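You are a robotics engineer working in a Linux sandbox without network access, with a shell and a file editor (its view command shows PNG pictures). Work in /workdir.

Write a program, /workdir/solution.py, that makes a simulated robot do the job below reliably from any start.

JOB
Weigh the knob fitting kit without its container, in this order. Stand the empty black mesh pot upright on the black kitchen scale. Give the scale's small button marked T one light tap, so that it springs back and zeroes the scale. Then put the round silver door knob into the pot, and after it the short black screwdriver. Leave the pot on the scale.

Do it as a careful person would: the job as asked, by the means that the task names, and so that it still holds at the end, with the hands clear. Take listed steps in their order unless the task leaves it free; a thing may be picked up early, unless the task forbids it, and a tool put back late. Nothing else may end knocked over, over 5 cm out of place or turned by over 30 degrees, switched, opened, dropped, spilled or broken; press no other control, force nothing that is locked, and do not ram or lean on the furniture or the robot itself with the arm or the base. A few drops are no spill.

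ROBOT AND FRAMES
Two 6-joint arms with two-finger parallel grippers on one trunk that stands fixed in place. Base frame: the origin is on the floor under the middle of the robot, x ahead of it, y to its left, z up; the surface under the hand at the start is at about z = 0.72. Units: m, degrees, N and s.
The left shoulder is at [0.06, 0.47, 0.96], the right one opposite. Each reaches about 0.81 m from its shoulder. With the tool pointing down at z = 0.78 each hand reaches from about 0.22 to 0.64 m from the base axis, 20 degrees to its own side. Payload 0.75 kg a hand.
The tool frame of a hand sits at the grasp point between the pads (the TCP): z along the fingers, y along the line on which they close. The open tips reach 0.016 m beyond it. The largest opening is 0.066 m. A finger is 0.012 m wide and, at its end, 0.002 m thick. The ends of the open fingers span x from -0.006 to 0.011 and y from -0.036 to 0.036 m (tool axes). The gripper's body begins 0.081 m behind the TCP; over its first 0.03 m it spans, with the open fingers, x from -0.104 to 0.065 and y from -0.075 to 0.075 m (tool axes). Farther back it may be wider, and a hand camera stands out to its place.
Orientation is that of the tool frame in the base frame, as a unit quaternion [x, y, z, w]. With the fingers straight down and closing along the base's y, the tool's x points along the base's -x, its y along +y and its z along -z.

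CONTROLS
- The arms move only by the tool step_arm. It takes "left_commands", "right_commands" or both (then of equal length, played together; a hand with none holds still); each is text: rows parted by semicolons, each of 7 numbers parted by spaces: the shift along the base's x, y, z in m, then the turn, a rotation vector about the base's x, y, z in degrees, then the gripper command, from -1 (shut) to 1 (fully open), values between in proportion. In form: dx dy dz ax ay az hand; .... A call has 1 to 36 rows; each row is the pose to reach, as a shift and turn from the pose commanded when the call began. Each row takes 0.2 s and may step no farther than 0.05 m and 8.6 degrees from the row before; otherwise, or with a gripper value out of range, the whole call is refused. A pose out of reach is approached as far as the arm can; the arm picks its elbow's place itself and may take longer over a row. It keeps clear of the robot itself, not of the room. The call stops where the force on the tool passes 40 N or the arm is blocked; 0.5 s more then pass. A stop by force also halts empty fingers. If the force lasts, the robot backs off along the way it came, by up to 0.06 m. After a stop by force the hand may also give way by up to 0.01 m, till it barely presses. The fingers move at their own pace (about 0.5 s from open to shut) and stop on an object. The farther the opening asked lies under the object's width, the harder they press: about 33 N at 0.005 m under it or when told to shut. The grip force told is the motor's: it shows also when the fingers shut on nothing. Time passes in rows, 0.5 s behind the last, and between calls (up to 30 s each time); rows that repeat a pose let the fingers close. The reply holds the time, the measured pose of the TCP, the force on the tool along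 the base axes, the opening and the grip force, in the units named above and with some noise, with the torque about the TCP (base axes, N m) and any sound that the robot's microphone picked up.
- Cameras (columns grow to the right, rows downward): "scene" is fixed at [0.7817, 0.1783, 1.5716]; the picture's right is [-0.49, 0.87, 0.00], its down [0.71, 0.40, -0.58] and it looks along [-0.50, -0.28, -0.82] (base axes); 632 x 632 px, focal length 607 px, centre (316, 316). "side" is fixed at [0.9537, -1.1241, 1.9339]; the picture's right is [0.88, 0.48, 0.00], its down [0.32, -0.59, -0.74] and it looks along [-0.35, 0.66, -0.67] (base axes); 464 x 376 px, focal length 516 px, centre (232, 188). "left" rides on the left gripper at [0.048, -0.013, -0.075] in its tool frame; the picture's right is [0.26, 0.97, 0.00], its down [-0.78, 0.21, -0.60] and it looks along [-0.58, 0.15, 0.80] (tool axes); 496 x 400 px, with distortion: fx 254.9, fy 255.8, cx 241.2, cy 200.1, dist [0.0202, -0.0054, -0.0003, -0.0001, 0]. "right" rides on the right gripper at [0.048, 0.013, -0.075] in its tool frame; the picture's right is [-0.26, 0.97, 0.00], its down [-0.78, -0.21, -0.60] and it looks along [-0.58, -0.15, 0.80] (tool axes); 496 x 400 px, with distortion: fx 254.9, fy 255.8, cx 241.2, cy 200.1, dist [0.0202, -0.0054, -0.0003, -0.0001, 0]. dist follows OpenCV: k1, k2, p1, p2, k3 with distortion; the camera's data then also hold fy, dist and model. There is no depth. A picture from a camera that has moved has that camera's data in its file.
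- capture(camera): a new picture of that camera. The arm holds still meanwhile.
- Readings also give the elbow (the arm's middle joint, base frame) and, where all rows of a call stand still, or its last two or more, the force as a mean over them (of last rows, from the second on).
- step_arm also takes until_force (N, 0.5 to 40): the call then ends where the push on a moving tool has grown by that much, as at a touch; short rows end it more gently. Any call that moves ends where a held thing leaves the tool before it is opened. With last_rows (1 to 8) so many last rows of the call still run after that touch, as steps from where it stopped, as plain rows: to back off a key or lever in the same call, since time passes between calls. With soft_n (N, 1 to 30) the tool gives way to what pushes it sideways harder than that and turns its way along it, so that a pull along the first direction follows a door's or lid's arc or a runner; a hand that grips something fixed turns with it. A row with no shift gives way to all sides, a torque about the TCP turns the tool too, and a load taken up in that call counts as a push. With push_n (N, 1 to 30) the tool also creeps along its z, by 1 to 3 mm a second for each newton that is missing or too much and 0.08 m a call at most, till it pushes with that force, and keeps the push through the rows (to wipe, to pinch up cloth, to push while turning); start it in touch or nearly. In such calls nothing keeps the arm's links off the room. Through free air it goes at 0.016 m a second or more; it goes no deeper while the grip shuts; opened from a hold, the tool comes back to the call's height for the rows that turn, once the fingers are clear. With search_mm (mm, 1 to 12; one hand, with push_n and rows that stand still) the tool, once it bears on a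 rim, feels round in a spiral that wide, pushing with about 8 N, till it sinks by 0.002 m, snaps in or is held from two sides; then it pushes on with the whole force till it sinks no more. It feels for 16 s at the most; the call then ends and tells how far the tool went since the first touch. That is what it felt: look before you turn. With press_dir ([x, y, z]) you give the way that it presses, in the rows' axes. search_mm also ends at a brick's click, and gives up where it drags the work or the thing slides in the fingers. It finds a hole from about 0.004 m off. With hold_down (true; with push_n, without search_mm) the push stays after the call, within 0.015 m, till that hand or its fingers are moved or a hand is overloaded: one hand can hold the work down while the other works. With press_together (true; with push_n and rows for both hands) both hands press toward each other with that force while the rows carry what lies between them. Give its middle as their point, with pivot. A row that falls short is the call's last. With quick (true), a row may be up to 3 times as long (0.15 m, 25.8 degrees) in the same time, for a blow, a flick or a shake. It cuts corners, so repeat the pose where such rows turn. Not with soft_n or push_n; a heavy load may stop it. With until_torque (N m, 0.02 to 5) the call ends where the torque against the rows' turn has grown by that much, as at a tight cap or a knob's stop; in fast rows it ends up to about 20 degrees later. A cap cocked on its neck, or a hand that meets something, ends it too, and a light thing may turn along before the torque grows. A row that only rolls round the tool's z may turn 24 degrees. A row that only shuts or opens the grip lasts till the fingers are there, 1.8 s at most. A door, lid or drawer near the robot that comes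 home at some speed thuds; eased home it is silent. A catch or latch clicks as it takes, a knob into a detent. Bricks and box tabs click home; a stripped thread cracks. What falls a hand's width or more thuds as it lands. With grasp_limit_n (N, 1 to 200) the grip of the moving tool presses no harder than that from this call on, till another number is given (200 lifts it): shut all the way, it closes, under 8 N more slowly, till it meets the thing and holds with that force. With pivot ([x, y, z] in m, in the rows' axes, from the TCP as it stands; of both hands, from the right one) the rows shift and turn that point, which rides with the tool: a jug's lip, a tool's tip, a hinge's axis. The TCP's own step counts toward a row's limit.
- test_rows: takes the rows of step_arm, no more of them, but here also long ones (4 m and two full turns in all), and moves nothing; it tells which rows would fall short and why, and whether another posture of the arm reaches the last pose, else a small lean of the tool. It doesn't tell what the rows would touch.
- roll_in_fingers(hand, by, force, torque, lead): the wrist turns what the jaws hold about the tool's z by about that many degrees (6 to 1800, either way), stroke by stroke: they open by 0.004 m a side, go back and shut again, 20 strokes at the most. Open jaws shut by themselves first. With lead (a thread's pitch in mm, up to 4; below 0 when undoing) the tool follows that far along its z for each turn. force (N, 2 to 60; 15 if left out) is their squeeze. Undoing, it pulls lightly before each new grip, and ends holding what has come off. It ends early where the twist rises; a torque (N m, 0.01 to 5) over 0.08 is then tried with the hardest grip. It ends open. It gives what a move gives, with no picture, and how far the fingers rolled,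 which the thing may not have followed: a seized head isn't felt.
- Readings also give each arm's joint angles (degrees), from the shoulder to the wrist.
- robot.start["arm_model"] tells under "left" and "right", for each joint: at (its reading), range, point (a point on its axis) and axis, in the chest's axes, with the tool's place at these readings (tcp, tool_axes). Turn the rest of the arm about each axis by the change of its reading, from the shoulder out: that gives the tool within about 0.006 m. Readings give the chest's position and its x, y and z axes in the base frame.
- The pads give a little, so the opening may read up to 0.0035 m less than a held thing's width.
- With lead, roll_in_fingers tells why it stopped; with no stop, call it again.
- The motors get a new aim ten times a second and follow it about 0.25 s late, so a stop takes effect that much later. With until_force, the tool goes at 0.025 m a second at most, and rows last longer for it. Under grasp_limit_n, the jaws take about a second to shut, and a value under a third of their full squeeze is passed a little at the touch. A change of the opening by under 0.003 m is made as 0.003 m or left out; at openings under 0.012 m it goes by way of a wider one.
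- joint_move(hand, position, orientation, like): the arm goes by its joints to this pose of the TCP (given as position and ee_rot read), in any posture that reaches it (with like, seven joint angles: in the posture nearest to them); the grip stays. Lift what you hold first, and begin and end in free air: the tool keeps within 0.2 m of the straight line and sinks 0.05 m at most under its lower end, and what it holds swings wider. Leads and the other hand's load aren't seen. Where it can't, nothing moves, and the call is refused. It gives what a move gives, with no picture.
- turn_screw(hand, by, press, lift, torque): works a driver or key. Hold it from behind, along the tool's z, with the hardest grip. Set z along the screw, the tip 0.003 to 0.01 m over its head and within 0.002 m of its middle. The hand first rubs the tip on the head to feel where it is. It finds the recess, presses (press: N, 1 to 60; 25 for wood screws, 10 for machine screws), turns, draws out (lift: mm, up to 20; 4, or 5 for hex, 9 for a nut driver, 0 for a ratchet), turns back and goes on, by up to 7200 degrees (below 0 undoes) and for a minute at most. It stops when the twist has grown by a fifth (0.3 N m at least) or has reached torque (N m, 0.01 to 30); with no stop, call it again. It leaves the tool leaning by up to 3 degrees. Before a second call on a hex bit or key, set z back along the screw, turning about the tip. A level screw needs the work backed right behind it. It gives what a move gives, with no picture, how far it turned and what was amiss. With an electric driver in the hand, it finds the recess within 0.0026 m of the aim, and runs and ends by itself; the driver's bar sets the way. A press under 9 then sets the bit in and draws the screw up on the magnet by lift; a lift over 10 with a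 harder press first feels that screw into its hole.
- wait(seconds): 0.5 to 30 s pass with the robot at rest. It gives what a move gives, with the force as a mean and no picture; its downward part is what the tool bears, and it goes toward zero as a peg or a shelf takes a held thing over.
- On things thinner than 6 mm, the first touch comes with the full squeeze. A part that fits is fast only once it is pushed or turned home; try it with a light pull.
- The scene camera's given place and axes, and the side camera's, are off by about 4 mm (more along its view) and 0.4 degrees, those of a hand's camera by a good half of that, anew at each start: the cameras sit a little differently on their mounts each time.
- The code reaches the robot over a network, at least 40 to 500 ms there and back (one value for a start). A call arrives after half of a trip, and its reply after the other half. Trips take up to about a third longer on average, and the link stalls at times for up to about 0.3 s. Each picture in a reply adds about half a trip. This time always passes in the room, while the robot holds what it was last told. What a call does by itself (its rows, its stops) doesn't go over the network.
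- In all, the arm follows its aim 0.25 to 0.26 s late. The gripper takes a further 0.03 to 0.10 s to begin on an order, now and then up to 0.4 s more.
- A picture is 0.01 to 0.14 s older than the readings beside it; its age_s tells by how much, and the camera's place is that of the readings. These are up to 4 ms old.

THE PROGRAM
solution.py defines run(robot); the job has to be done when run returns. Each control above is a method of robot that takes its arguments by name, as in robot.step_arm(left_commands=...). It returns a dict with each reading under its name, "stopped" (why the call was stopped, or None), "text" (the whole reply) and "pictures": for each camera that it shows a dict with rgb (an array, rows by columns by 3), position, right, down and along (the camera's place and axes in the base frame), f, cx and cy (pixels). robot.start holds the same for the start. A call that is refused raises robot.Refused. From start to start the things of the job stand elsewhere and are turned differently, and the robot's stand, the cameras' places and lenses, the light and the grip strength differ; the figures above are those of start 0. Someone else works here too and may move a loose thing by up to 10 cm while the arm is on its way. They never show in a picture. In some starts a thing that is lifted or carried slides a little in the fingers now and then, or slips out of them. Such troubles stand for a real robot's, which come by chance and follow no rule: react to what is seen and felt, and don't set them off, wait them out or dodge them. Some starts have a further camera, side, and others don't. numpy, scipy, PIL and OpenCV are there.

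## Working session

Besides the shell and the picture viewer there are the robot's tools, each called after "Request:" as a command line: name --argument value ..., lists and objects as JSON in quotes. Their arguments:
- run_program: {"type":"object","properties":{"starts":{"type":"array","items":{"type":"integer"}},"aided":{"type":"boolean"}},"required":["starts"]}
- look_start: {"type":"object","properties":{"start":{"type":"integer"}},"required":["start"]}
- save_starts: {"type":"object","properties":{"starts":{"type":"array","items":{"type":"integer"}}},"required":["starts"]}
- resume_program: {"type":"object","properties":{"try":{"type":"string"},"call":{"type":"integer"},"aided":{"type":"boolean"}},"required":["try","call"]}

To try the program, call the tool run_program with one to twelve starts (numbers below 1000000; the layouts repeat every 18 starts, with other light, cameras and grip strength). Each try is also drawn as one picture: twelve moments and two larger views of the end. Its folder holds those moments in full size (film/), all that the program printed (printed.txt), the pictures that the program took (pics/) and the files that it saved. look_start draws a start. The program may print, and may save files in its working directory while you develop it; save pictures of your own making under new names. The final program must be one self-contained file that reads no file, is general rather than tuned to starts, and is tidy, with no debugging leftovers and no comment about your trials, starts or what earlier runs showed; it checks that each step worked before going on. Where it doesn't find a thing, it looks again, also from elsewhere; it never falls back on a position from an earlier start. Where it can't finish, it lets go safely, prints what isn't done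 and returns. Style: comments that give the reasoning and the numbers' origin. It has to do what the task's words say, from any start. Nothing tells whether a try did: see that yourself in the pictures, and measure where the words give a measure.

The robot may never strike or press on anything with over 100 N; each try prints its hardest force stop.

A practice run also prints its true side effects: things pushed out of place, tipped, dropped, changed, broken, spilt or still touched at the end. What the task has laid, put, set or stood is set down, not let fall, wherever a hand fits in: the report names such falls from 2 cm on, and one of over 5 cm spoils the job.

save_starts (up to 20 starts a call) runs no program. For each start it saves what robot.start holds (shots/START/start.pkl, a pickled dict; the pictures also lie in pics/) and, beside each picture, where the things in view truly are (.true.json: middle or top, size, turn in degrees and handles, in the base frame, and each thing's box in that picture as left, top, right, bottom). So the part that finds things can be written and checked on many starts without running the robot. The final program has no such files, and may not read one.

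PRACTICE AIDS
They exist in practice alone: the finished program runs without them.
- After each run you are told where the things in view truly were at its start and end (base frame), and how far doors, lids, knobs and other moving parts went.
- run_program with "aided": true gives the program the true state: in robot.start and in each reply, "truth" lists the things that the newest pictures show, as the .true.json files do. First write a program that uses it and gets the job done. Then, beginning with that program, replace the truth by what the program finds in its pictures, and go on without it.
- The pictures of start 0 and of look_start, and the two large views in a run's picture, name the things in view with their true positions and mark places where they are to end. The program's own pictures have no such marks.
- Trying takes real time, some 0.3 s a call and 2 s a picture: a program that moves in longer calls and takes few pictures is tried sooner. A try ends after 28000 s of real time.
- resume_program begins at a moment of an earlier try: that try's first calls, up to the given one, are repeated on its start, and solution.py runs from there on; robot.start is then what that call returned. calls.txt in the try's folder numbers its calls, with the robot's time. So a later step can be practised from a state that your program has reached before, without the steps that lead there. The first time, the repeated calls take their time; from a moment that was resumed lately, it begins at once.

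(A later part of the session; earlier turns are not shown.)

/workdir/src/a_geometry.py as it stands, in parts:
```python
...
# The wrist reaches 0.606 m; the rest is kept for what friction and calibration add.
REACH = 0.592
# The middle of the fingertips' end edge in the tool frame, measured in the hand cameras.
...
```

```bash
cd /workdir && cat src/h_job.py; cat dev/tail.py
```

```text
# ---------------------------------------------------------------- the job

# Corners of the part of the bench that the arms can reach.
AREA = (0.22, -0.6), (0.72, 0.6)
# On the way, hand and load pass 3 cm over the highest thing, which is the pot on the scale.
CLEAR = BENCH + SCALE_HEIGHT + POT_HEIGHT + 0.03
# A hand waits to its own side, out of the other's way and out of the fixed cameras' view of
# the bench. Its camera then faces the middle of the bench.
PARK = {"left": (np.array([0.38, 0.40, 0.965]), hand_axes(np.radians(-70))),
        "right": (np.array([0.38, -0.40, 0.965]), hand_axes(np.radians(70)))}
TRIES = 6


def best_places(views, thing, least):
    """The likeliest places of a thing on the bench in these views."""
    sightings = [sighting for view in views for sighting in search(view, thing, *AREA) if sighting.score > least
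                 and (thing is SCALE or not over_scale(view.scale, sighting.place[:3]))]
    return [sighting.place for sighting in sorted(sightings, key=lambda sighting: -sighting.score)[:3]]


def follow_thing(grasp, old, new):
    """The grasp, shifted and turned as the thing is from its old place to its new one."""
    turn = Rotation.from_rotvec(np.cross(old[3:], new[3:]) * UP).as_matrix()
    return grasp._replace(tips=new[:3] + turn @ (grasp.tips - old[:3]), axes=turn @ grasp.axes)


class Job:
    def __init__(self, robot):
        self.robot = robot
        self.arms = {side: Arm(robot, side) for side in SHOULDER}
        self.fixed_cameras = [name for name in robot.start["pictures"] if name not in SHOULDER]
        self.scale = None     # where the scale was last seen
        self.pot = None       # where the pot was last seen on it
        self.display = None   # what the scale showed after the last step
        self.taps = 0

    # ------------------------------------------------------------ moving

    def free_arm(self, point):
        """The nearer of the arms that hold nothing."""
        return min((arm for arm in self.arms.values() if not arm.load),
                   key=lambda arm: np.linalg.norm(point[:3] - SHOULDER[arm.side]))

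    def other(self, arm):
        return self.arms["left" if arm.side == "right" else "right"]

    def travel(self, arm, tips, axes, within=0.01):
        """Go up, over everything and down to a pose; the other arm makes way first."""
        self.park(self.other(arm))
        self.go_over(arm, tips, axes)
        arm.settle(within)

    def go_over(self, arm, tips, axes):
        points, floor = hand_points(arm.opening), CLEAR
        if arm.load:
            points = np.concatenate([points, solid_points(arm.load.thing, arm.load.held)])
            if arm.load.thing is POT:
                # The pot is carried low, so that it comes to no harm if it slips.
                floor = BENCH + 0.045

        def raised(tips, axes):
            height = max(tips[2], floor - (points @ axes[2]).min())
            return pulled_in(arm.side, np.array([*tips[:2], height]), axes), axes

        first, last = raised(*arm.goal), raised(tips, axes)
        arm.follow(arm.route(arm.goal, first) + [raised(*pose) for pose in arm.route(first, last)]
                   + arm.route(last, (tips, axes)))

    def park(self, arm):
        if arm.command is None:
            arm.regain(CLEAR + 0.07)
        if not np.array_equal(arm.goal[0], PARK[arm.side][0]):
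            self.go_over(arm, *PARK[arm.side])

    # ------------------------------------------------------------ looking

    def look(self, camera):
        picture, arm = self.robot.capture(camera=camera)["pictures"][camera], self.arms.get(camera)
        view = HandView(picture, camera, arm.width, arm.offsets, arm.mount) if arm else View(picture)
        view.scale = self.scale
        return view

    def view_of(self, arm, point, axes, distance):
        """Take an empty hand's camera to where it shows the point from that distance."""
        arm.opening = MAX_OPENING
        self.travel(arm, camera_pose(arm.side, point, axes, distance), axes)
        return self.look(arm.side)

    def leads(self, thing):
        """Places where a thing may be: first what the fixed cameras show, then what the hands' do."""
        for arm in self.arms.values():
            self.park(arm)
        # Small things fill few pixels of the fixed cameras, so fainter signs are followed up too.
        yield from best_places([self.look(name) for name in self.fixed_cameras], thing, 0.75 * thing.proof)
        for y in (0.25, 0.05, 0.42, -0.05, -0.25, -0.42):
            point = np.array([0.47, y, BENCH])
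            view = self.view_of(self.free_arm(point), point, hand_axes(0.0, -0.1), 0.33)
            yield from best_places([view], thing, thing.proof)

    def calibrate(self):
        """Find the scale, and learn from its looks where each hand truly is for given readings."""
        for scale in self.leads(SCALE):
            matches = []
            for arm in self.arms.values():
                found = self.study_scale(arm, scale)
                if len(found) < 2:
                    break
                matches += found
            else:
                offsets, scale, misfit = fit_offsets(matches, scale, {side: arm.mount for side, arm in self.arms.items()})
                # A true fit leaves about 0.3 pixels.
                if misfit < 1.0:
                    for arm in self.arms.values():
                        arm.offsets = offsets[arm.side]
                    self.scale = scale
                    return
        raise Setback("the scale is nowhere to be seen")

    def study_scale(self, arm, scale):
        """Fit the camera's mount, and match the scale in two views with the wrist bent differently."""
        self.park(arm)
        arm.grip(MAX_OPENING)
        views, matches = [self.look(arm.side)], []
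        heading = bearing(arm.side, scale[:3])
        distance = np.linalg.norm(scale[:2] - SHOULDER[arm.side][:2])
        # How far short of the scale the fingertips are, their height over the bench, the lean and the turn.
        for back, height, lean, turn in ((0.11, 0.205, 0, 0), (0.15, 0.155, 25, 0),
                                         (0.10, 0.22, 10, 25), (0.10, 0.22, 10, -25)):
            axes = hand_axes(heading + np.radians(turn), np.radians(lean))
            tips = np.array([*scale[:2], BENCH + height]) - max(back, distance - 0.56) * level(heading)
            self.travel(arm, pulled_in(arm.side, tips, axes), axes)
            views.append(self.look(arm.side))
            if len(views) > 2:
                arm.mount, support = fit_mount(views)
                matches = [match_scale(view.place(arm.offsets, arm.mount), scale) for view in views[1:]]
                matches = [match for match in matches if match and support > 0.5]
                if len(matches) >= 2:
                    break
        return matches

    def scale_views(self, arm):
        """Views of the display and of what stands on the pan, from several sides."""
        for turn, lean in np.radians([(0, 10), (25, 20), (-25, 20)]):
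            middle = on_scale(self.scale, np.array([-0.035, 0.0, 0.035]))
            yield self.view_of(arm, middle, hand_axes(bearing(arm.side, middle) + turn, lean), 0.28)

    def inspect(self, arm):
        """Note where the scale stands and where the pot stands on it, and return what the scale shows."""
        display = None
        for view in self.scale_views(arm):
            scale = sight(view, SCALE, self.scale, 0.01)
            if scale is None:
                scale = next(iter(best_places([view], SCALE, SCALE.proof)), None)
            if scale is None:
                continue
            self.scale = view.scale = scale
            display = read_display(view, scale)
            self.pot = sight(view, POT, upright(on_scale(scale, PAN)), PAN_HALF - POT_RADIUS / 2, height=0.0005)
            if display is not None and self.pot is not None:
                return display
        raise Setback("the scale can't be read" if display is None else "the pot doesn't stand on the scale")

    def still_there(self, arm, thing, place):
        """Whether the waiting hand sees a thing in its place: the working hand's load hides it."""
        return sight(self.look(self.other(arm).side), thing, place, 0.006) is not None

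    # ------------------------------------------------------------ taking

    def spot(self):
        """Where the pot is to stand: in the pan's middle, or as near it as the left arm can fill it well."""
        middle = on_scale(self.scale, PAN)
        toward = (SHOULDER["left"] - middle) * [1, 1, 0]
        return middle + np.clip(np.linalg.norm(toward) - 0.63, 0.0, 0.025) * unit(toward)

    def close_in(self, thing, place):
        """Follow a lead until the open hand hovers over the thing: (arm, grasp, place), or None."""
        known = None
        for _ in range(4):
            arm = self.free_arm(place)
            middle = np.array([*place[:2], BENCH + (POT_HEIGHT / 2 if thing is POT else thing.blob[1])])
            view = self.view_of(arm, middle, hand_axes(bearing(arm.side, middle), 0.1), 0.26)
            seen = sight(view, thing, place, 0.02)
            if seen is None:
                # It may have been moved; what shows at a picture's edge is first looked at squarely.
                place = next(iter(best_places([view], thing, thing.proof)), None)
                if place is None:
                    return None
                continue
            place = seen
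            grasp = plan_pinch(arm.side, place, self.spot()) if thing is POT else plan_grasp(arm.side, thing, place, self.pot)
            arm.opening = grasp.opening
            self.travel(arm, grasp.tips + HOVER * UP, grasp.axes, 0.004)
            seen = sight(self.look(arm.side), thing, place, 0.01)
            if seen is not None:
                return arm, follow_thing(grasp, place, seen), seen
            # A thing seen twice in one place from afar hasn't moved: the hand only hides or shades it.
            if known is not None and np.linalg.norm(place[:3] - known[:3]) < 0.004:
                return arm, grasp, place
            known = place
        return None

    def take(self, thing):
        """Find a thing and lift it, unless a hand holds it already; returns that arm."""
        for arm in self.arms.values():
            if arm.load and arm.load.thing is thing:
                return arm
        found = next(filter(None, (self.close_in(thing, place) for place in self.leads(thing))), None)
        if found is None:
            raise Setback(f"the {thing.name} is nowhere to be seen")
        arm, grasp, place = found
        arm.follow([(grasp.tips + HOVER * UP, grasp.axes)])
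        if not arm.lower(grasp.tips):
            raise Setback(f"the fingers met something over the {thing.name}")
        arm.settle(0.0025)
        arm.grip(0.0)
        # The pads give by up to 3.5 mm.
        if not max(grasp.width - 0.006, 0.001) < arm.width < grasp.width + 0.005:
            arm.grip(grasp.opening)
            raise Setback(f"the fingers missed the {thing.name}")
        arm.load = Load(thing, in_hand(place, grasp.tips, grasp.axes), grasp)
        arm.lift(0.02)
        arm.check_load()
        return arm

    # ------------------------------------------------------------ the steps

    def stand_pot(self):
        arm = self.take(POT)
        _, tips, axes = plan_stand(arm.side, arm.load.held, self.spot())
        self.travel(arm, tips + 0.03 * UP, axes, 0.004)
        self.still_there(arm, SCALE, self.scale)
        arm.check_load()
        # The goal lies 3 mm low, so that the pot touches down even if the hand ends high.
        arm.lower(tips - 0.003 * UP)
        arm.let_go(arm.load.grasp.opening)
        arm.lift(HOVER)
        self.display = self.inspect(arm)
        if shows_zero(self.display):
            raise Setback("the scale doesn't bear the pot")

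    def tap(self, arm):
        """Give the button one short dip of the shut fingers; tells whether it clicked."""
        button = on_scale(self.scale, BUTTON)
        tips, axes = plan_tap(arm.side, button, self.pot)
        arm.opening = 0.0
        self.travel(arm, tips + 0.03 * UP, axes, 0.004)
        scale = sight(self.look(arm.side), SCALE, self.scale, 0.01)
        if scale is None:
            raise Setback("the button doesn't show where it was")
        tips = tips + on_scale(scale, BUTTON) - button
        arm.follow(arm.route(arm.goal, (tips + 0.009 * UP, axes)))
        arm.settle(0.0015)
        # The arm gives 1 mm for 2 N, so 3.5 mm beyond the button's travel are a push of about 7 N.
        depth = BUTTON_TRAVEL + 0.0035 + 0.001 * self.taps
        self.taps += 1
        arm.follow([(tips + height * UP, axes) for height in (0.005, 0.001, -depth / 2, -depth, -depth, 0.006, 0.02)])
        return "click" in arm.heard

    def zero_scale(self):
        arm = self.free_arm(on_scale(self.scale, BUTTON))
        # Before it taps again, a second look makes sure that the last tap didn't take.
        if self.taps:
            self.display = self.inspect(arm)
            if shows_zero(self.display):
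                return
        clicked = self.tap(arm)
        # The scale takes up to 2 s to zero.
        self.robot.wait(seconds=1.0)
        before, self.display = self.display, self.inspect(arm)
        if not (shows_zero(self.display) or clicked and not same_reading(before, self.display)):
            raise Setback("the scale doesn't show zero")

    def put_in(self, thing):
        arm = self.take(thing)
        drop = plan_drop(arm.side, thing, arm.load.held, arm.width, self.pot)
        if drop is None:
            raise Setback(f"the {thing.name} can't be got into the pot")
        _, tips, axes = drop
        # The load's lowest end enters through the middle of the rim, from 2 cm over it.
        load = solid_points(thing, from_hand(arm.load.held, tips, axes))
        lowest = load[load[:, 2] < load[:, 2].min() + 0.006]
        entry = tips + self.pot[:3] + (POT_HEIGHT + 0.02) * UP - [*lowest[:, :2].mean(axis=0), lowest[:, 2].min()]
        entry = pulled_in(arm.side, entry, axes)
        self.travel(arm, entry, axes, 0.004)
        self.still_there(arm, POT, self.pot)
        if thing is KNOB:
            sight(self.look(arm.side), POT, self.pot, 0.01)
        arm.check_load()
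        if not arm.lower(tips) and arm.goal[0][2] > entry[2] - 0.045:
            raise Setback(f"the {thing.name} came down on the pot's rim")
        self.look(self.other(arm).side)
        arm.let_go(arm.width + RELEASE)
        arm.follow(arm.route(arm.goal, (entry, axes)))
        before, self.display = self.display, self.inspect(arm)
        if same_reading(before, self.display):
            raise Setback(f"the scale doesn't bear the {thing.name}")

    def attempt(self, step):
        """Try a step until it has worked; tells what kept it from working, or None."""
        for _ in range(TRIES):
            try:
                for arm in self.arms.values():
                    if arm.command is None:
                        arm.regain(CLEAR + 0.07)
                    if arm.width < 0.001:
                        arm.load = None
                return step()
            except (Setback, self.robot.Refused) as setback:
                trouble = str(setback)
        return trouble

    def finish(self):
        """Put back what a hand still holds, and take both hands clear."""
        for arm in self.arms.values():
            if arm.load:
                grasp = arm.load.grasp
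                self.travel(arm, grasp.tips + HOVER * UP, grasp.axes)
                arm.lower(grasp.tips)
                arm.let_go(grasp.opening)
            self.park(arm)


def run(robot):
    job = Job(robot)
    steps = [("finding the scale", job.calibrate), ("standing the pot on the scale", job.stand_pot),
             ("zeroing the scale", job.zero_scale), ("putting the knob in", lambda: job.put_in(KNOB)),
             ("putting the screwdriver in", lambda: job.put_in(DRIVER))]
    for number, (_, step) in enumerate(steps):
        trouble = job.attempt(step)
        if trouble:
            print(f"Not done: {', '.join(name for name, _ in steps[number:])} ({trouble}).")
            break
    trouble = job.attempt(job.finish)
    if trouble:
        print(f"Not done: taking the hands clear ({trouble}).")


# ======== practice-only logger ========
import pickle as _pk, inspect as _in, time as _tm
np.set_printoptions(precision=1, suppress=True, linewidth=200)
_NAMES={'pot':'pen pot','knob':'spare door knob','screwdriver':'stubby screwdriver','scale':'kitchen scale'}
_run=run
def run(robot):
    LOG=[]; out=open('o.txt','w'); st=dict(t=0,n=0,truth={t['name']:t for t in robot.start.get('truth',[])},job=None)
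    def P(*a): print('%3d %5.1f'%(st['n'],st['t']),*a,file=out,flush=True)
    def who(): return '<'.join(f.function for f in _in.stack(0)[2:12] if f.function in Job.__dict__ and f.function not in('go_over','view_of','look','attempt'))
    class Proxy:
        start=robot.start; Refused=robot.Refused
        def __getattr__(s,name):
            def call(**k):
                st['n']+=1
                try: r=getattr(robot,name)(**k)
                except robot.Refused as e: P('REFUSED',name,e); raise
                st['t']=r.get('time_s',st['t'])
                if name=='capture':
                    for t in r.get('truth',[]): st['truth'][t['name']]=t
                    c=k['camera']; j=st['job']; A=j.arms.get(c); pic=dict(r['pictures'][c])
                    LOG.append(dict(tag=who(),cam=c,pic=pic,truth=dict(st['truth']),n=st['n'],w=A and A.width,off=A and A.offsets,mount=A and A.mount,pose=A and A.pose(),
                        places=dict(scale=j.scale,pot=j.pot),load=A and A.load and (A.load.thing.name,A.load.held),
                        loads={s:(B.load.thing.name,B.load.held,B.pose()) for s,B in j.arms.items() if B.load}))
                    P('pic',len(LOG)-1,c,who())
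                else:
                    if r.get('stopped'): P('STOPPED',who(),r['stopped'])
                    if r.get('heard'): P('SOUND',who(),r.get('heard'))
                return r
            return call
    def true_place(thing):
        t=st['truth'].get(_NAMES[thing.name])
        if not t: return None
        c=np.array(t['centre'])
        if thing is DRIVER: return np.r_[c-.022*level(np.radians(t['yaw'])),DRIVER.axis(np.radians(t['yaw']))]
        if thing is SCALE: return np.r_[c[:2],.738,level(np.radians(t['yaw']+90))]
        return np.r_[c-UP*t['size'][2]/2,UP]
    def err(thing,p):
        q=true_place(thing)
        if q is None or p is None: return None if p is None else (p[:3]*1e3).round()
        d=st.get('d',0)
        return '%s a%.0f tilt%s'%((p[:3]-q[:3]-d)*1e3,np.degrees(np.arccos(min(1,p[3:]@q[3:]))),st['truth'][_NAMES[thing.name]].get('tilt'))
    g=globals()
    def wrap(name,fmt,owner=None):
        f=getattr(owner,name) if owner else g[name]
        def w(*a,**k):
            t0=_tm.process_time(); r=f(*a,**k); s=fmt(r,*a,**k)
            if s is not None: P('   ',name,s,'(%.1fs)'%(_tm.process_time()-t0) if _tm.process_time()-t0>.5 else '')
            return r
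        setattr(owner,name,w) if owner else g.__setitem__(name,w)
    top=lambda: [f.function for f in _in.stack(0)[3:6]]
    RS=[]
    wrap('refine',lambda r,*a,**k: RS.append(r))
    def sg(r,v,th,*a,**k):
        b=max(RS[-2:],key=lambda s:s.score); return '%s%s s%.2f v%.2f %s'%('NONE ' if r is None else '',th.name,b.score,b.in_view,err(th,b.place))
    wrap('sight',sg)
    wrap('search',lambda r,v,th,*a,**k: th.name+' '+' | '.join('s%.2f %s'%(s.score,err(th,s.place)) for s in r[:3]))
    wrap('fit_mount',lambda r,*a: '%s %.2f'%(r[0]*1e3,r[1]))
    wrap('match_scale',lambda r,*a: None if r else 'FAILED')
    wrap('fit_offsets',lambda r,*a: st.update(d=r[1][:3]-true_place(SCALE)[:3]) if true_place(SCALE) is not None else None)
    wrap('fit_offsets',lambda r,*a: '%s %s %s misfit %.2f'%(np.degrees(r[0]['left']),np.degrees(r[0]['right']),st.get('d',0)*1e3,r[2]))
    wrap('shows_zero',lambda r,d: '%s width %.1f'%(r,np.ptp(np.flatnonzero(d.max(axis=0)>.5))*.5))
    wrap('same_reading',lambda r,*a: r)
    lean=lambda ax: np.degrees(np.arccos(-ax[2,2]))
    wrap('plan_drop',lambda r,side,th,held,w,pot: None if 'plan_grasp' in top() or not r else 'lean %.0f fall %.0f'%(lean(r[2]),1e3*(solid_points(th,from_hand(held,*r[1:]))[:,2].min()-pot[2]-POT_FLOOR)))
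    for n in('plan_grasp','plan_pinch'): wrap(n,lambda r,*a: 'lean %.0f width %.1f'%(lean(r.axes),r.width*1e3))
    wrap('lower',lambda r,*a: None if r else 'STALL',Arm)
    wrap('still_there',lambda r,*a: r,Job)
    wrap('follow',lambda r,A,poses,**k: '%s %d rows miss %s w%.1f %s'%(A.side[0],len(poses),A.miss()*1e3,A.width*1e3,who().split('<')[0]),Arm)
    wrap('grip',lambda r,A,o,**k: '%.1f -> %.1f miss %s'%(o*1e3,A.width*1e3,A.miss()*1e3),Arm)
    JL=[]; c0=Arm.commands_for; f0=Arm.follow
    def cf(A,poses):
        r=c0(A,poses); A._wanted=r[1]; return r
    def ff(A,poses,**k):
        q0=A.joints.copy(); cq0=inverse(A.side,*A.command); lag=A.sag.copy(); f0(A,poses,**k); j=st['job']
        JL.append(dict(side=A.side,q0=q0,c0=cq0,q=A.joints.copy(),c=inverse(A.side,*A.command),wanted=A._wanted,sag=lag,rows=len(poses),miss=A.miss(),load=A.load and A.load.thing.name,who=who(),n=st['n']))
    Arm.commands_for=cf; Arm.follow=ff
    i0=Job.__init__
    def init(s,r): st['job']=s; i0(s,r)
    Job.__init__=init
    s0=Setback.__init__
    Setback.__init__=lambda s,m: (P('SETBACK',m),s0(s,m))[1]
    try: _run(Proxy())
    finally: _pk.dump(LOG,open('log.pkl','wb')); _pk.dump(JL,open('joints.pkl','wb'))
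```

```bash
cd /workdir && cp -r src old/src4 && for f in dev/base.py dev/lg.py dev/o.sh dev/q.py dev/p1.py dev/p2.py dev/a14.py dev/a25.py dev/a26.py; do echo "### $f"; cat $f; done; ls runs
```

```text
### dev/base.py
import sys,pickle,time; sys.path.insert(0,'/workdir/dev')
import glob
for _f in sorted(glob.glob('/workdir/src/[a-z]_*.py')): exec(compile(open(_f).read(),_f,'exec'))
from sheet import sheet
np.set_printoptions(precision=2, suppress=True, linewidth=170)
def draw(view,pts,im=None,col=(255,0,0),z=2):
    if im is None: im=cv2.resize(view.rgb,None,fx=z,fy=z,interpolation=cv2.INTER_CUBIC)
    for p in view.project(np.atleast_2d(pts)):
        if abs(p).max()<3000: cv2.circle(im,tuple(int(v) for v in np.rint((p+.5)*z-.5)),1,col,-1)
    return im
### dev/lg.py
exec(open('/workdir/dev/base.py').read())
N={'pot':'pen pot','knob':'spare door knob','screwdriver':'stubby screwdriver','scale':'kitchen scale'}
def mkview(e): return HandView(e['pic'],e['cam'],e['w'],e['off'],e['mount']) if e['cam'] in SHOULDER else View(e['pic'])
def shift(e): return e['places']['scale'][:3]-np.r_[e['truth']['kitchen scale']['centre'][:2],.738]
def tplace(e,th):
    t=e['truth'][N[th.name]]; c=np.array(t['centre'])+(shift(e) if e['cam'] in SHOULDER else 0)
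    if th.name=='screwdriver': a=level(np.radians(t['yaw'])); return np.r_[c-.022*a,DRIVER.axis(np.radians(t['yaw']))]
    if th.name=='scale': return np.r_[c[:2],.738,level(np.radians(t['yaw']+90))]
    return np.r_[c-UP*t['size'][2]/2,UP]
def entries(pat,cond):
    for d in sorted(sum([glob.glob('/workdir/runs/'+p) for p in pat.split()],[])):
        try: L=pickle.load(open(d+'/log.pkl','rb'))
        except Exception: continue
        for i,e in enumerate(L):
            if cond(e): e['id']=d.split('/')[-1].replace('_start','s')+':%d'%i; yield e
def crop(v,p,size,im=None,z=2):
    im=draw(v,np.zeros((0,3)),z=z) if im is None else im
    return cv2.getRectSubPix(im,(size,size),tuple(map(float,v.project(p)*z)))
### dev/o.sh
#!/bin/bash
# o.sh RUN [from_call] [to_call]: log without plain moves
awk -v a=${2:-0} -v b=${3:-9999} '$1>=a && $1<=b' /workdir/runs/$1/o.txt | grep -v " follow " | sed 's/  */ /g' | cut -c1-${W:-150}
### dev/q.py
import sys,pickle; sys.path.insert(0,'/workdir/dev')
from sheet import sheet
L=pickle.load(open(sys.argv[1]+'/log.pkl','rb')); ids=[int(a) for a in sys.argv[4:]]
sheet([L[i]['pic']['rgb'] for i in ids],int(sys.argv[2]),int(sys.argv[3]),labels=[f"{i} {L[i]['tag']}" for i in ids],gamma=.8)
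### dev/p1.py
exec(open('/workdir/dev/base.py').read())
from truth import truth
def desc(side,tips,axes): q=np.degrees(inverse(side,tcp_for(tips,axes),axes)); return 'lean%d q%d,%d,%d e%.1f'%(np.degrees(np.arccos(-axes[2,2])),q[3],q[4],q[5],ease(side,tips,axes))
for st in range(18):
    T=truth(st); sc=np.r_[T['kitchen scale']['centre'][:2],.738,1,0,0]; spot=on_scale(sc,PAN); spot=spot+.025*unit((SHOULDER['left']-spot)*[1,1,0]); pot=upright(spot); t0=time.time()
    p0=upright(np.r_[T['pen pot']['centre'][:2],.72]); g=plan_pinch('right',p0,spot); _,tp,ax=plan_stand('right',in_hand(p0,g.tips,g.axes),spot); o='%d pot %s > %s | tap %s'%(st,desc('right',g.tips,g.axes),desc('right',tp,ax),desc('right',*plan_tap('right',on_scale(sc,BUTTON),pot)))
    t=T['stubby screwdriver']; a=level(np.radians(t['yaw']))
    for th,pl in((KNOB,upright(np.r_[T['spare door knob']['centre'][:2],.72])),(DRIVER,np.r_[np.array(t['centre'])-.022*a,DRIVER.axis(np.radians(t['yaw']))])):
        try:
            g=plan_grasp('left',th,pl,pot); h=in_hand(pl,g.tips,g.axes); c,tp,ax=plan_drop('left',th,h,g.width,pot); p2=from_hand(h,tp,ax)
            o+='\n     %s w%d %s > %s fall %d depth %d tilt %d'%(th.name[:4],g.width*1e3,desc('left',g.tips,g.axes),desc('left',tp,ax),(solid_points(th,p2)[:,2].min()-.741)*1e3,(.836-tp[2])*1e3,np.degrees(np.arccos(abs(p2[5]))))
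        except Setback as e: o+=' '+str(e)
    print(o,'t%.1f'%(time.time()-t0))
### dev/p2.py
exec(open('/workdir/dev/base.py').read())
def desc(side,tips,axes): q=np.degrees(inverse(side,tcp_for(tips,axes),axes)); return 'l%d%s q%d,%d,%d e%.1f'%(np.degrees(np.arccos(-axes[2,2])),'A' if axes[2,0]<0 else 'B',q[3],q[4],q[5],ease(side,tips,axes))
for sc,pos in(((.45,-.1),(.4,.15)),((.5,-.05),(.57,.12)),((.4,0),(.32,.3)),((.45,0),(.5,.25)),((.45,-.1),(.52,.03))):
    spot=on_scale(np.r_[sc,.738,1,0,0],PAN); pot=upright(spot+.025*unit((SHOULDER['left']-spot)*[1,1,0])); print(sc,pos)
    for yaw in range(-180,180,30):
        pl=np.r_[pos,.736,DRIVER.axis(np.radians(yaw))]; t0=time.time(); th=DRIVER
        try:
            g=plan_grasp('left',th,pl,pot); h=in_hand(pl,g.tips,g.axes); c,tp,ax=plan_drop('left',th,h,g.width,pot); p2=from_hand(h,tp,ax)
            print('   ',yaw,round(g.width*1e3),'%s > %s fall %d depth %d tilt %d t%.1f'%(desc('left',g.tips,g.axes),desc('left',tp,ax),(solid_points(th,p2)[:,2].min()-.741)*1e3,(.836-tp[2])*1e3,np.degrees(np.arccos(abs(p2[5]))),time.time()-t0))
        except Setback as e: print('   ',yaw,e)
### dev/a14.py
exec(open('/workdir/dev/base.py').read())
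from truth import truth; from mont import load
NAMES={'pot':'pen pot','knob':'spare door knob','screwdriver':'stubby screwdriver','scale':'kitchen scale'}
for st in map(int,sys.argv[1:]):
    S=load(st); T=truth(st); o=''; t0=time.time()
    for cam in('scene','side'):
        if cam not in S['pictures']: continue
        v=View(S['pictures'][cam]); o+=' |'
        for th in(SCALE,POT,KNOB,DRIVER):
            t=T[NAMES[th.name]]; c=np.array(t['centre']); yaw=t['yaw']+(90 if th is SCALE else 0)
            if th is DRIVER: c-=.022*level(np.radians(yaw))
            good=[0];bad=[0]
            for s in search(v,th,(.22,-.6),(.72,.6)):
                d=np.linalg.norm(s.place[:2]-c[:2])*1e3; y=(np.degrees(np.arctan2(s.place[4],s.place[3]))-yaw+180)%360-180 if th.lies else 0
                (good if d<20 and abs(y)<25 else bad).append(s.score)
            o+=' %s%s %.2f/%.2f'%('!!' if max(good)<=max(bad) else '  ',th.name[:3],max(good),max(bad))
    print(st,o,'t%.1f'%(time.time()-t0))
### dev/a25.py
# collect true/false sightings from search in logged views
exec(open('/workdir/dev/lg.py').read())
part=int(sys.argv[2]); out=[]; seenv=set()
E=list(entries(sys.argv[1],lambda e:e['places'].get('scale') is not None and e['tag'].startswith(('close_in','leads'))))
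for k,e in enumerate(E):
    key=(e['id'].split(':')[0],e['cam'],tuple(np.round(np.array(e['pic']['position'])/.02)),e['tag'][-9:])
    if key in seenv: continue
    seenv.add(key)
    if len(seenv)%2!=part: continue
    v=mkview(e); v.scale=e['places']['scale']
    for th in(POT,KNOB,DRIVER):
        if N[th.name] not in e['truth']: continue
        p=tplace(e,th)
        for s in search(v,th,*AREA):
            if s.score<.25 or over_scale(v.scale,s.place[:3]): continue
            d=np.linalg.norm((s.place-p)[:2]); good=d<(.008 if e['cam'] in SHOULDER else .022) and s.place[3:]@p[3:]>.95
            out.append((e['id'],th.name,s,good,d))
out=[(a,b,tuple(s),g,d) for a,b,s,g,d in out]
pickle.dump(out,open('/tmp/sight%d.pkl'%part,'wb')); print(len(out))
### dev/a26.py
exec(open('/workdir/dev/lg.py').read())
S=pickle.load(open('/tmp/sight0.pkl','rb'))+pickle.load(open('/tmp/sight1.pkl','rb')); ids={s[0] for s in S}
TH={t.name:t for t in(POT,KNOB,DRIVER)}; R=[]
for e in entries('011_* 010_*',lambda e:True):
    if e['id'] not in ids: continue
    v=mkview(e); v.scale=e['places']['scale']
    for id,n,s,g,d in S:
        if id!=e['id']: continue
        th=TH[n]; p=s[0]; o=outline_in(v,th,p); px,nr=v.trace(o); blur=max(1,.0006*v.pixels_per_metre(p[:3])); sc=[]
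        for FULL_EDGE in(3.,1.8,1.2): sc.append(edge_scores(v,th.channel,px[o.shown],nr[o.shown],blur))
        mid=np.r_[p[:2],BENCH+th.blob[1]]; ring=th.blob[0]*spokes(UP,24)
        f=lambda ch,P: sample(v.images[ch],v.project(P[v.sees(P)]))
        ins=np.concatenate([mid+.3*ring,mid+.6*ring]); 
        if th is DRIVER:
            side=np.cross(UP,p[3:]); st=np.linspace(-.015,.06,12)[:,None]; rr=np.interp(st,*DRIVER_PROFILE.T)+.008
            outp=np.concatenate([p[:3]+st*p[3:]+rr*side,p[:3]+st*p[3:]-rr*side,[p[:3]-.036*p[3:]]*2,[p[:3]+.078*p[3:]]*2])
        else: outp=mid+1.6*ring
        wi,wo=f('warmth',ins),f('warmth',outp)
        if not len(wi) or not len(wo): continue
        R.append((id,n,'fix' if e['cam'] not in SHOULDER else 'far' if v.eye[2]>.93+.06*(th is POT) else 'near',g,d,s[2],*sc,np.median(wi),np.percentile(wo,25)-np.median(wi),np.percentile(wo,75)-np.percentile(wo,20),shade(v,th,p)))
pickle.dump(R,open('/tmp/R.pkl','wb'))
for n in TH:
    for k in('fix','far','near'):
        T=np.array([r[5:] for r in R if r[1]==n and r[2]==k and r[3] and r[5]>.6]); F=sorted([r for r in R if r[1]==n and r[2]==k and not r[3] and r[4]>.025],key=lambda r:-r[7])
        if len(T): print(n,k,len(T),'TRUE min',T.min(0),'med',np.median(T,0),'max',T.max(0)[4:])
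        for r in F[:5]: print('     false',r[0],'d%.2f'%r[4],np.array(r[5:]))
002_start1
003_start12
003_start7
004_start0
005_start0
006_start9
007_start9
008_start1
008_start14
008_start8
009_start1
010_start0
010_start1
010_start2
010_start3
010_start4
010_start5
011_start10
011_start11
011_start16
011_start6
012_start11
```

View /workdir/start0/pics/000_scene.png

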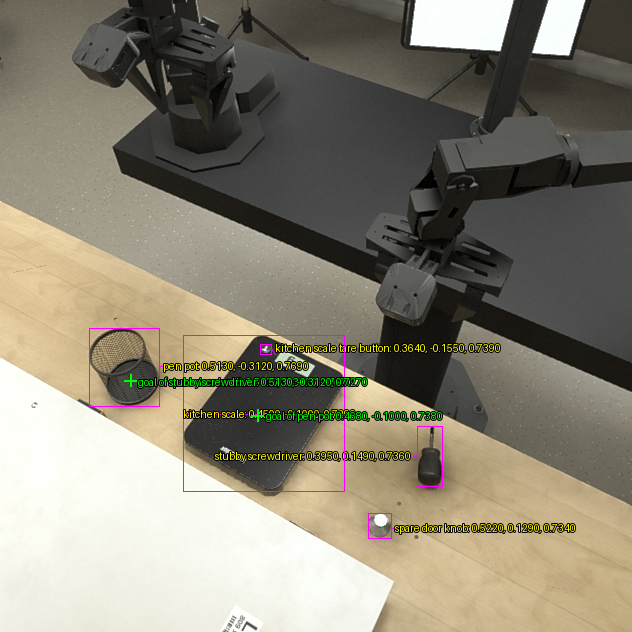

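```bash
cd /workdir && export OMP_NUM_THREADS=1 && sed -i 's/^REACH = 0.592/REACH = 0.572/' src/a_geometry.py && (python3 dev/p1.py > /tmp/p1.txt & python3 dev/p2.py > /tmp/p2.txt; wait) ; cat /tmp/p1.txt | cut -c1-130
```

```text
0 pot lean0 q0,59,-4 e1.0 > lean0 q0,70,26 e1.0 | tap lean20 q-33,29,79 e0.8
     knob w15 lean29 q37,40,-79 e0.9 > lean39 q0,31,0 e0.4 fall 53 depth 21 tilt 9
     scre w34 lean8 q-8,56,-52 e1.0 > lean57 q-71,33,91 e0.8 fall 28 depth -1 tilt 18 t1.0
1 pot lean20 q13,34,-31 e1.0 > lean19 q-12,54,35 e1.0 | tap lean20 q-21,32,50 e0.9
     knob w15 lean0 q0,34,0 e1.0 > lean15 q0,56,0 e0.7 fall 41 depth 34 tilt 15
     scre w34 lean9 q10,42,-87 e0.9 > lean57 q65,63,71 e0.8 fall 28 depth -2 tilt 18 t0.9
2 pot lean0 q0,46,-5 e1.0 > lean0 q0,70,26 e1.0 | tap lean20 q-33,29,79 e0.8
     knob w15 lean18 q-23,37,67 e1.0 > lean39 q0,30,0 e0.6 fall 53 depth 19 tilt 21
     scre w34 lean15 q-20,50,86 e0.9 > lean57 q72,33,87 e0.8 fall 28 depth -4 tilt 10 t1.1
3 pot lean20 q20,37,-53 e1.0 > lean19 q-12,54,35 e1.0 | tap lean20 q-21,32,50 e0.9
     knob w15 lean6 q-7,34,53 e1.0 > lean18 q0,52,0 e1.0 fall 41 depth 33 tilt 11
     scre w34 lean8 q-11,41,-64 e1.0 > lean57 q-65,63,108 e0.6 fall 28 depth -1 tilt 18 t0.9
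4 pot lean29 q29,39,-59 e1.0 > lean30 q-10,41,19 e0.9 | tap lean20 q-18,36,47 e1.0
     knob w15 lean18 q-22,37,67 e1.0 > lean24 q0,49,0 e0.2 fall 43 depth 32 tilt 6
     scre w34 lean8 q3,55,-23 e1.0 > lean54 q-65,47,97 e0.8 fall 34 depth 4 tilt 37 t0.9
5 pot lean20 q2,34,-7 e1.0 > lean19 q-12,53,35 e1.0 | tap lean25 q-35,35,80 e0.9
     knob w15 lean24 q-33,35,78 e1.0 > lean36 q0,35,0 e0.4 fall 51 depth 23 tilt 11
     scre w34 lean17 q8,49,-117 e0.3 > lean57 q74,33,85 e0.7 fall 30 depth -2 tilt 26 t0.9
6 pot lean0 q0,48,-5 e1.0 > lean0 q0,70,41 e1.0 | tap lean20 q-32,30,78 e0.8
     knob w15 lean11 q-15,34,61 e1.0 > lean21 q0,48,0 e1.0 fall 41 depth 33 tilt 8
     scre w34 lean17 q10,79,-126 e0.4 > lean57 q64,64,72 e0.8 fall 28 depth -4 tilt 10 t0.9
7 pot lean0 q0,47,-5 e1.0 > lean0 q0,70,41 e1.0 | tap lean20 q-32,30,78 e0.8
     knob w15 lean0 q0,34,0 e1.0 > lean15 q0,59,0 e0.3 fall 41 depth 34 tilt 15
     scre w34 lean8 q-1,60,-11 e1.0 > lean57 q-64,64,106 e0.7 fall 28 depth -1 tilt 18 t0.9
8 pot lean4 q0,48,-5 e1.0 > lean5 q-5,71,76 e1.0 | tap lean20 q-28,33,74 e1.0
     knob w15 lean11 q-15,35,60 e1.0 > lean27 q0,44,0 e0.6 fall 46 depth 28 tilt 14
     scre w34 lean8 q4,66,32 e1.0 > lean57 q-69,48,101 e0.7 fall 28 depth -1 tilt 18 t1.0
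9 pot lean0 q0,49,-5 e1.0 > lean0 q0,70,26 e1.0 | tap lean20 q-33,29,79 e0.8
     knob w15 lean29 q28,36,-55 e1.0 > lean39 q0,31,0 e0.4 fall 53 depth 21 tilt 9
     scre w34 lean8 q-9,57,-66 e1.0 > lean57 q-71,33,91 e0.8 fall 28 depth -1 tilt 18 t0.8
10 pot lean4 q0,47,-5 e1.0 > lean5 q-5,71,76 e1.0 | tap lean20 q-28,33,74 e1.0
     knob w15 lean6 q0,33,0 e1.0 > lean27 q0,44,0 e0.7 fall 45 depth 28 tilt 21
     scre w34 lean23 q-2,25,94 e0.5 > lean54 q-64,48,96 e0.8 fall 28 depth 0 tilt 29 t0.9
11 pot lean20 q26,38,-75 e1.0 > lean19 q-12,54,35 e1.0 | tap lean20 q-21,32,50 e0.9
     knob w15 lean24 q-12,34,26 e1.0 > lean21 q0,46,0 e1.0 fall 42 depth 33 tilt 3
     scre w34 lean15 q-21,45,82 e0.9 > lean57 q65,63,71 e0.8 fall 28 depth -4 tilt 10 t0.7
12 pot lean4 q0,42,-6 e1.0 > lean5 q-5,71,76 e1.0 | tap lean20 q-28,33,74 e1.0
     knob w15 lean24 q-25,46,67 e1.0 > lean27 q0,45,0 e0.4 fall 45 depth 30 tilt 3
     scre w34 lean8 q-1,35,7 e1.0 > lean53 q65,48,83 e0.8 fall 28 depth 0 tilt 21 t0.7
13 pot lean0 q0,49,-5 e1.0 > lean0 q0,68,-4 e1.0 | tap lean20 q-35,33,98 e0.7
     knob w15 lean18 q0,33,0 e1.0 > lean29 q0,41,0 e0.5 fall 48 depth 26 tilt 11
     scre w34 lean8 q-2,62,-13 e1.0 > lean57 q68,49,-98 e0.7 fall 28 depth -1 tilt 18 t1.0
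14 pot lean0 q0,49,-5 e1.0 > lean0 q0,70,41 e1.0 | tap lean20 q-32,30,78 e0.8
     knob w15 lean11 q-11,33,42 e1.0 > lean21 q0,48,0 e1.0 fall 41 depth 33 tilt 8
     scre w34 lean24 q39,40,55 e1.0 > lean57 q-64,64,106 e0.6 fall 28 depth -5 tilt 2 t1.0
15 pot lean4 q0,46,5 e1.0 > lean5 q5,71,-76 e1.0 | tap lean20 q-28,33,74 e1.0
     knob w15 lean6 q-8,33,53 e1.0 > lean27 q0,44,0 e0.7 fall 45 depth 28 tilt 21
     scre w34 lean0 q0,63,17 e1.0 > lean54 q-64,48,95 e0.8 fall 28 depth 4 tilt 29 t0.9
16 pot lean20 q3,33,-7 e1.0 > lean19 q-12,53,35 e1.0 | tap lean25 q-35,35,80 e0.9
     knob w15 lean24 q-32,36,76 e1.0 > lean36 q0,35,0 e0.4 fall 51 depth 23 tilt 11
     scre w34 lean9 q6,56,1 e0.7 > lean54 q-63,33,84 e0.8 fall 34 depth 4 tilt 37 t0.9
17 pot lean0 q0,41,-6 e1.0 > lean0 q0,70,41 e1.0 | tap lean20 q-32,30,78 e0.8
     knob w15 lean11 q21,31,-82 e0.9 > lean21 q0,48,0 e1.0 fall 41 depth 33 tilt 8
     scre w34 lean15 q-22,32,67 e1.0 > lean57 q64,64,72 e0.8 fall 28 depth -4 tilt 10 t0.9
```

```bash
cd /workdir && cat /tmp/p2.txt | cut -c1-110; cat runs/012_start11/printed.txt | head -40
```

```text
(0.45, -0.1) (0.4, 0.15)
    -180 34 l8B q-5,59,-36 e1.0 > l57A q-71,33,91 e0.8 fall 28 depth -1 tilt 18 t0.2
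    -150 34 l8B q-9,53,-62 e1.0 > l57A q-71,33,91 e0.8 fall 28 depth -1 tilt 18 t0.2
    -120 34 l8B q-11,45,-90 e0.8 > l57A q-71,33,91 e0.8 fall 28 depth -1 tilt 18 t0.2
    -90 34 l15A q-23,33,71 e1.0 > l57B q72,33,87 e0.8 fall 28 depth -4 tilt 10 t0.2
    -60 34 l8A q-4,35,21 e1.0 > l57B q71,33,88 e0.8 fall 28 depth -2 tilt 18 t0.2
    -30 34 l8A q3,34,-17 e1.0 > l57B q71,33,88 e0.8 fall 28 depth -2 tilt 18 t0.2
    0 34 l15A q23,32,-67 e0.9 > l57B q72,33,87 e0.8 fall 28 depth -4 tilt 10 t0.3
    30 34 l24B q34,46,70 e1.0 > l57A q-72,33,93 e0.8 fall 28 depth -5 tilt 2 t0.3
    60 34 l15B q17,57,58 e1.0 > l57A q-71,33,92 e0.8 fall 28 depth -4 tilt 10 t0.2
    90 34 l8B q6,58,39 e1.0 > l57A q-71,33,91 e0.8 fall 28 depth -1 tilt 18 t0.2
    120 34 l8B q2,62,14 e1.0 > l57A q-71,33,91 e0.8 fall 28 depth -1 tilt 18 t0.2
    150 34 l8B q-1,62,-11 e1.0 > l57A q-71,33,91 e0.8 fall 28 depth -1 tilt 18 t0.2
(0.5, -0.05) (0.57, 0.12)
    -180 34 l19B q-14,51,158 e0.1 > l57B q74,33,85 e0.7 fall 35 depth -1 tilt 34 t0.1
    -150 34 l17A q-11,52,-52 e0.2 > l54A q-64,33,85 e0.8 fall 28 depth 2 tilt 29 t0.1
    -120 34 l23A q-22,49,109 e0.6 > l59B q-70,51,-79 e0.8 fall 28 depth -7 tilt 7 t0.2
    -90 34 l24A q-24,49,78 e0.8 > l57B q75,33,82 e0.7 fall 28 depth -5 tilt 2 t0.2
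    -60 34 l24A q-11,33,38 e1.0 > l57B q75,33,82 e0.7 fall 28 depth -5 tilt 2 t0.1
    -30 34 l24A q3,33,-8 e1.0 > l57B q75,33,82 e0.7 fall 28 depth -5 tilt 2 t0.1
    0 34 l32A q36,36,-67 e1.0 > l50B q59,34,98 e0.7 fall 28 depth -4 tilt 0 t0.2
    30 34 l19A q14,48,-80 e0.8 > l57B q-75,33,-82 e0.7 fall 28 depth -5 tilt 10 t0.1
    60 34 l23A q23,55,-117 e0.2 > l59B q-70,51,-79 e0.8 fall 28 depth -7 tilt 7 t0.1
    90 34 l23B q21,47,-145 e0.2 > l57B q74,33,84 e0.7 fall 29 depth -1 tilt 26 t0.1
    120 6 l24A q-13,28,40 e0.7 > l48B q50,35,108 e0.6 fall 28 depth 10 tilt 24 t0.2
    150 6 l24A q4,27,-9 e0.6 > l44B q43,38,115 e0.5 fall 28 depth 13 tilt 27 t0.1
(0.4, 0) (0.32, 0.3)
    -180 34 l8B q-6,38,-24 e1.0 > l57A q59,77,-113 e0.6 fall 28 depth -1 tilt 18 t0.2
    -150 34 l8B q-11,34,-46 e1.0 > l57A q59,77,-113 e0.6 fall 28 depth -1 tilt 18 t0.2
    -120 34 l9B q-12,36,-75 e1.0 > l57A q59,77,-113 e0.6 fall 28 depth -1 tilt 18 t0.2
    -90 34 l17A q-37,28,101 e0.7 > l57B q59,77,66 e0.9 fall 28 depth -4 tilt 10 t0.2
    -60 34 l14A q-30,29,62 e0.7 > l57B q59,77,66 e0.9 fall 28 depth -2 tilt 18 t0.1
    -30 34 l29A q106,23,-117 e0.4 > l59B q61,80,64 e0.9 fall 28 depth -8 tilt 0 t0.2
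    0 34 l26A q69,27,-112 e0.6 > l57B q58,78,66 e0.9 fall 28 depth -6 tilt 2 t0.2
    30 34 l17B q34,30,73 e0.9 > l57A q-58,78,113 e0.6 fall 28 depth -4 tilt 10 t0.3
    60 34 l15B q27,34,49 e1.0 > l57A q-58,78,113 e0.6 fall 28 depth -4 tilt 10 t0.2
    90 34 l8B q10,35,41 e1.0 > l57A q59,77,-113 e0.6 fall 28 depth -1 tilt 18 t0.2
    120 34 l8B q5,38,19 e1.0 > l57A q59,77,-113 e0.6 fall 28 depth -1 tilt 18 t0.2
    150 34 l8B q0,39,-2 e1.0 > l57A q59,77,-113 e0.6 fall 28 depth -1 tilt 18 t0.2
(0.45, 0) (0.5, 0.25)
    -180 34 l8B q-3,65,-22 e1.0 > l57A q65,63,-108 e0.6 fall 28 depth -1 tilt 18 t0.2
    -150 34 l8B q-7,61,-48 e1.0 > l57A q-65,63,108 e0.6 fall 28 depth -1 tilt 18 t0.2
    -120 34 l8B q-9,53,-75 e1.0 > l57A q-65,63,108 e0.6 fall 28 depth -1 tilt 18 t0.2
    -90 34 l8A q-10,46,73 e1.0 > l57B q65,63,71 e0.8 fall 28 depth -2 tilt 18 t0.2
    -60 34 l15A q-18,31,53 e0.9 > l57B q65,63,71 e0.8 fall 28 depth -4 tilt 10 t0.2
    -30 34 l8A q0,38,4 e1.0 > l57B q65,63,71 e0.8 fall 28 depth -2 tilt 18 t0.2
    0 34 l17A q23,35,-49 e1.0 > l57B q65,63,71 e0.8 fall 28 depth -4 tilt 10 t0.3
    30 34 l15A q22,40,-79 e1.0 > l57B q65,63,71 e0.8 fall 28 depth -4 tilt 10 t0.3
    60 34 l15B q19,54,73 e1.0 > l57A q-64,64,108 e0.6 fall 28 depth -4 tilt 10 t0.2
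    90 34 l8B q7,59,54 e1.0 > l57A q-65,63,108 e0.6 fall 28 depth -1 tilt 18 t0.2
    120 34 l8B q4,65,28 e1.0 > l57A q-65,63,108 e0.6 fall 28 depth -1 tilt 18 t0.2
    150 34 l8B q0,67,2 e1.0 > l57A q-65,63,108 e0.6 fall 28 depth -1 tilt 18 t0.2
(0.45, -0.1) (0.52, 0.03)
    -180 6 l19B q5,39,128 e0.4 > l48A q48,36,-68 e0.7 fall 28 depth 13 tilt 32 t0.2
    -150 34 l23A q-12,42,-59 e0.6 > l54A q-62,34,83 e0.9 fall 28 depth 0 tilt 29 t0.1
    -120 34 l23A q-18,47,96 e0.4 > l59B q-81,34,-76 e0.6 fall 28 depth -7 tilt 7 t0.1
    -90 34 l26A q-18,38,66 e1.0 > l57B q-74,33,-84 e0.7 fall 28 depth -6 tilt 2 t0.1
    -60 34 l24A q-11,39,26 e1.0 > l57B q73,33,85 e0.7 fall 28 depth -5 tilt 2 t0.1
    -30 34 l24A q1,35,-16 e1.0 > l57B q73,33,85 e0.7 fall 28 depth -5 tilt 2 t0.1
    0 34 l29A q13,28,-62 e0.7 > l59B q81,34,76 e0.6 fall 28 depth -8 tilt 0 t0.1
    30 34 l23A q-9,39,110 e0.6 > l54A q-62,34,83 e0.9 fall 28 depth 0 tilt 29 t0.1
    60 34 l23B q10,41,-116 e0.5 > l57B q-72,33,-87 e0.8 fall 29 depth -1 tilt 26 t0.1
    90 6 l24A q-23,43,69 e1.0 > l48B q48,36,111 e0.6 fall 28 depth 10 tilt 24 t0.2
    120 6 l24A q-3,29,20 e0.8 > l48B q48,36,111 e0.6 fall 28 depth 10 tilt 24 t0.1
    150 6 l24A q0,29,-15 e0.8 > l48B q48,36,111 e0.6 fall 28 depth 10 tilt 24 t0.2
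```

```bash
cd /workdir && cat dev/a27.py; ls -la /tmp/sight*.pkl /tmp/R.pkl; cat dev/truth.py dev/sheet.py; sed -n 1,30p runs/012_start11/o.txt | cut -c1-170
```

```text
exec(open('/workdir/dev/lg.py').read())
S=pickle.load(open('/tmp/sight0.pkl','rb'))+pickle.load(open('/tmp/sight1.pkl','rb'))
F=sorted([s for s in S if s[1]=='screwdriver' and not s[3] and s[4]>.025 and s[2][2]>.85],key=lambda s:-s[2][1])
pick={}
for s in F:
    if len(pick)<15: pick.setdefault(s[0],s)
ims=[];lab=[]
for e in entries('011_* 010_*',lambda e:True):
    if e['id'] in pick:
        v=mkview(e); p=pick[e['id']][2][0]; z=int(max(2,min(8,2500/v.pixels_per_metre(p[:3])))); o=DRIVER.outline(p,v.eye); im=draw(v,o.points[o.shown],z=z); ims.append(crop(v,p[:3]+.02*p[3:],300,im,z)); lab.append(e['id']+' %.2f'%pick[e['id']][2][1])
sheet(ims,5,labels=lab,gamma=.8)
-rw-r--r-- 1 agent agent 145442 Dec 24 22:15 /tmp/R.pkl
-rw-r--r-- 1 agent agent  61066 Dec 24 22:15 /tmp/sight0.pkl
-rw-r--r-- 1 agent agent  65696 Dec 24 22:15 /tmp/sight1.pkl
import json,glob
def truth(i):
    d={}
    for f in sorted(glob.glob(f'/workdir/shots/{i}/pics/*.true.json')):
        for t in json.load(open(f))['things']: d[t['name']]=t
    return d
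if __name__=='__main__':
    for i in range(18):
        d=truth(i); print(i)
        for k,t in d.items(): print('   ',k,{a:b for a,b in t.items() if a not in('name','box','moves','axis','now')})
import numpy as np,cv2
def sheet(ims,cols,w=None,out='/workdir/dev/v.png',labels=None,gamma=1):
    ims=[np.ascontiguousarray(i[:,:,::-1]) for i in ims]
    w=w or ims[0].shape[1]; h=int(round(ims[0].shape[0]*w/ims[0].shape[1]))
    ims=[cv2.resize(i,(w,h),interpolation=cv2.INTER_AREA if i.shape[1]>w else cv2.INTER_CUBIC) for i in ims]
    if gamma!=1: ims=[(255*(i/255.)**gamma).astype(np.uint8) for i in ims]
    for k,i in enumerate(ims): cv2.putText(i,str(labels[k] if labels else k),(4,16),0,.5,(0,0,255),1)
    while len(ims)%cols: ims.append(np.zeros_like(ims[0]))
    cv2.imwrite(out,np.vstack([np.hstack(ims[k:k+cols]) for k in range(0,len(ims),cols)]))
0.592 0.5 stopped in row 4 (left hand out [-24.  28.  -4.] 37 back [-7. 11. -4.] 14 bend 23
0.592 1.5 stopped in row 3 (left hand out [-10.  12.  -1.] 16 back [-16.  19.  -4.] 25 bend 23
0.592 3.0 ok out [-24.  27.  -6.] 37 back [ 24. -29.   3.] 38 bend 33
0.592 5.0 stopped in row 3 (left hand out [-8. 10.  1.] 13 back [-23.  29.  -4.] 37 bend 25
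0.585 0.5 stopped in row 6 (left hand out [-8. 10.  1.] 13 back [ 5. -5.  2.] 7 bend 25
0.585 1.5 stopped in row 11 (left han out [-8. 10.  1.] 13 back [ 6. -6.  2.] 9 bend 26
0.585 3.0 ok out [ 3. -4. -4.] 6 back [ 22. -25.   2.] 33 bend 39
0.585 5.0 ok out [-22.  26.  -5.] 35 back [ 18. -21.   0.] 28 bend 48
0.575 0.5 ok out [-21.  25.  -5.] 33 back [ 24. -28.   2.] 37 bend 36
0.575 1.5 ok out [-20.  23.  -4.] 30 back [ 21. -26.   2.] 34 bend 40
0.575 3.0 ok out [-22.  25.  -5.] 34 back [ 19. -22.   1.] 29 bend 47
0.575 5.0 ok out [-22.  26.  -5.] 34 back [ 17. -22.  -0.] 28 bend 55
```

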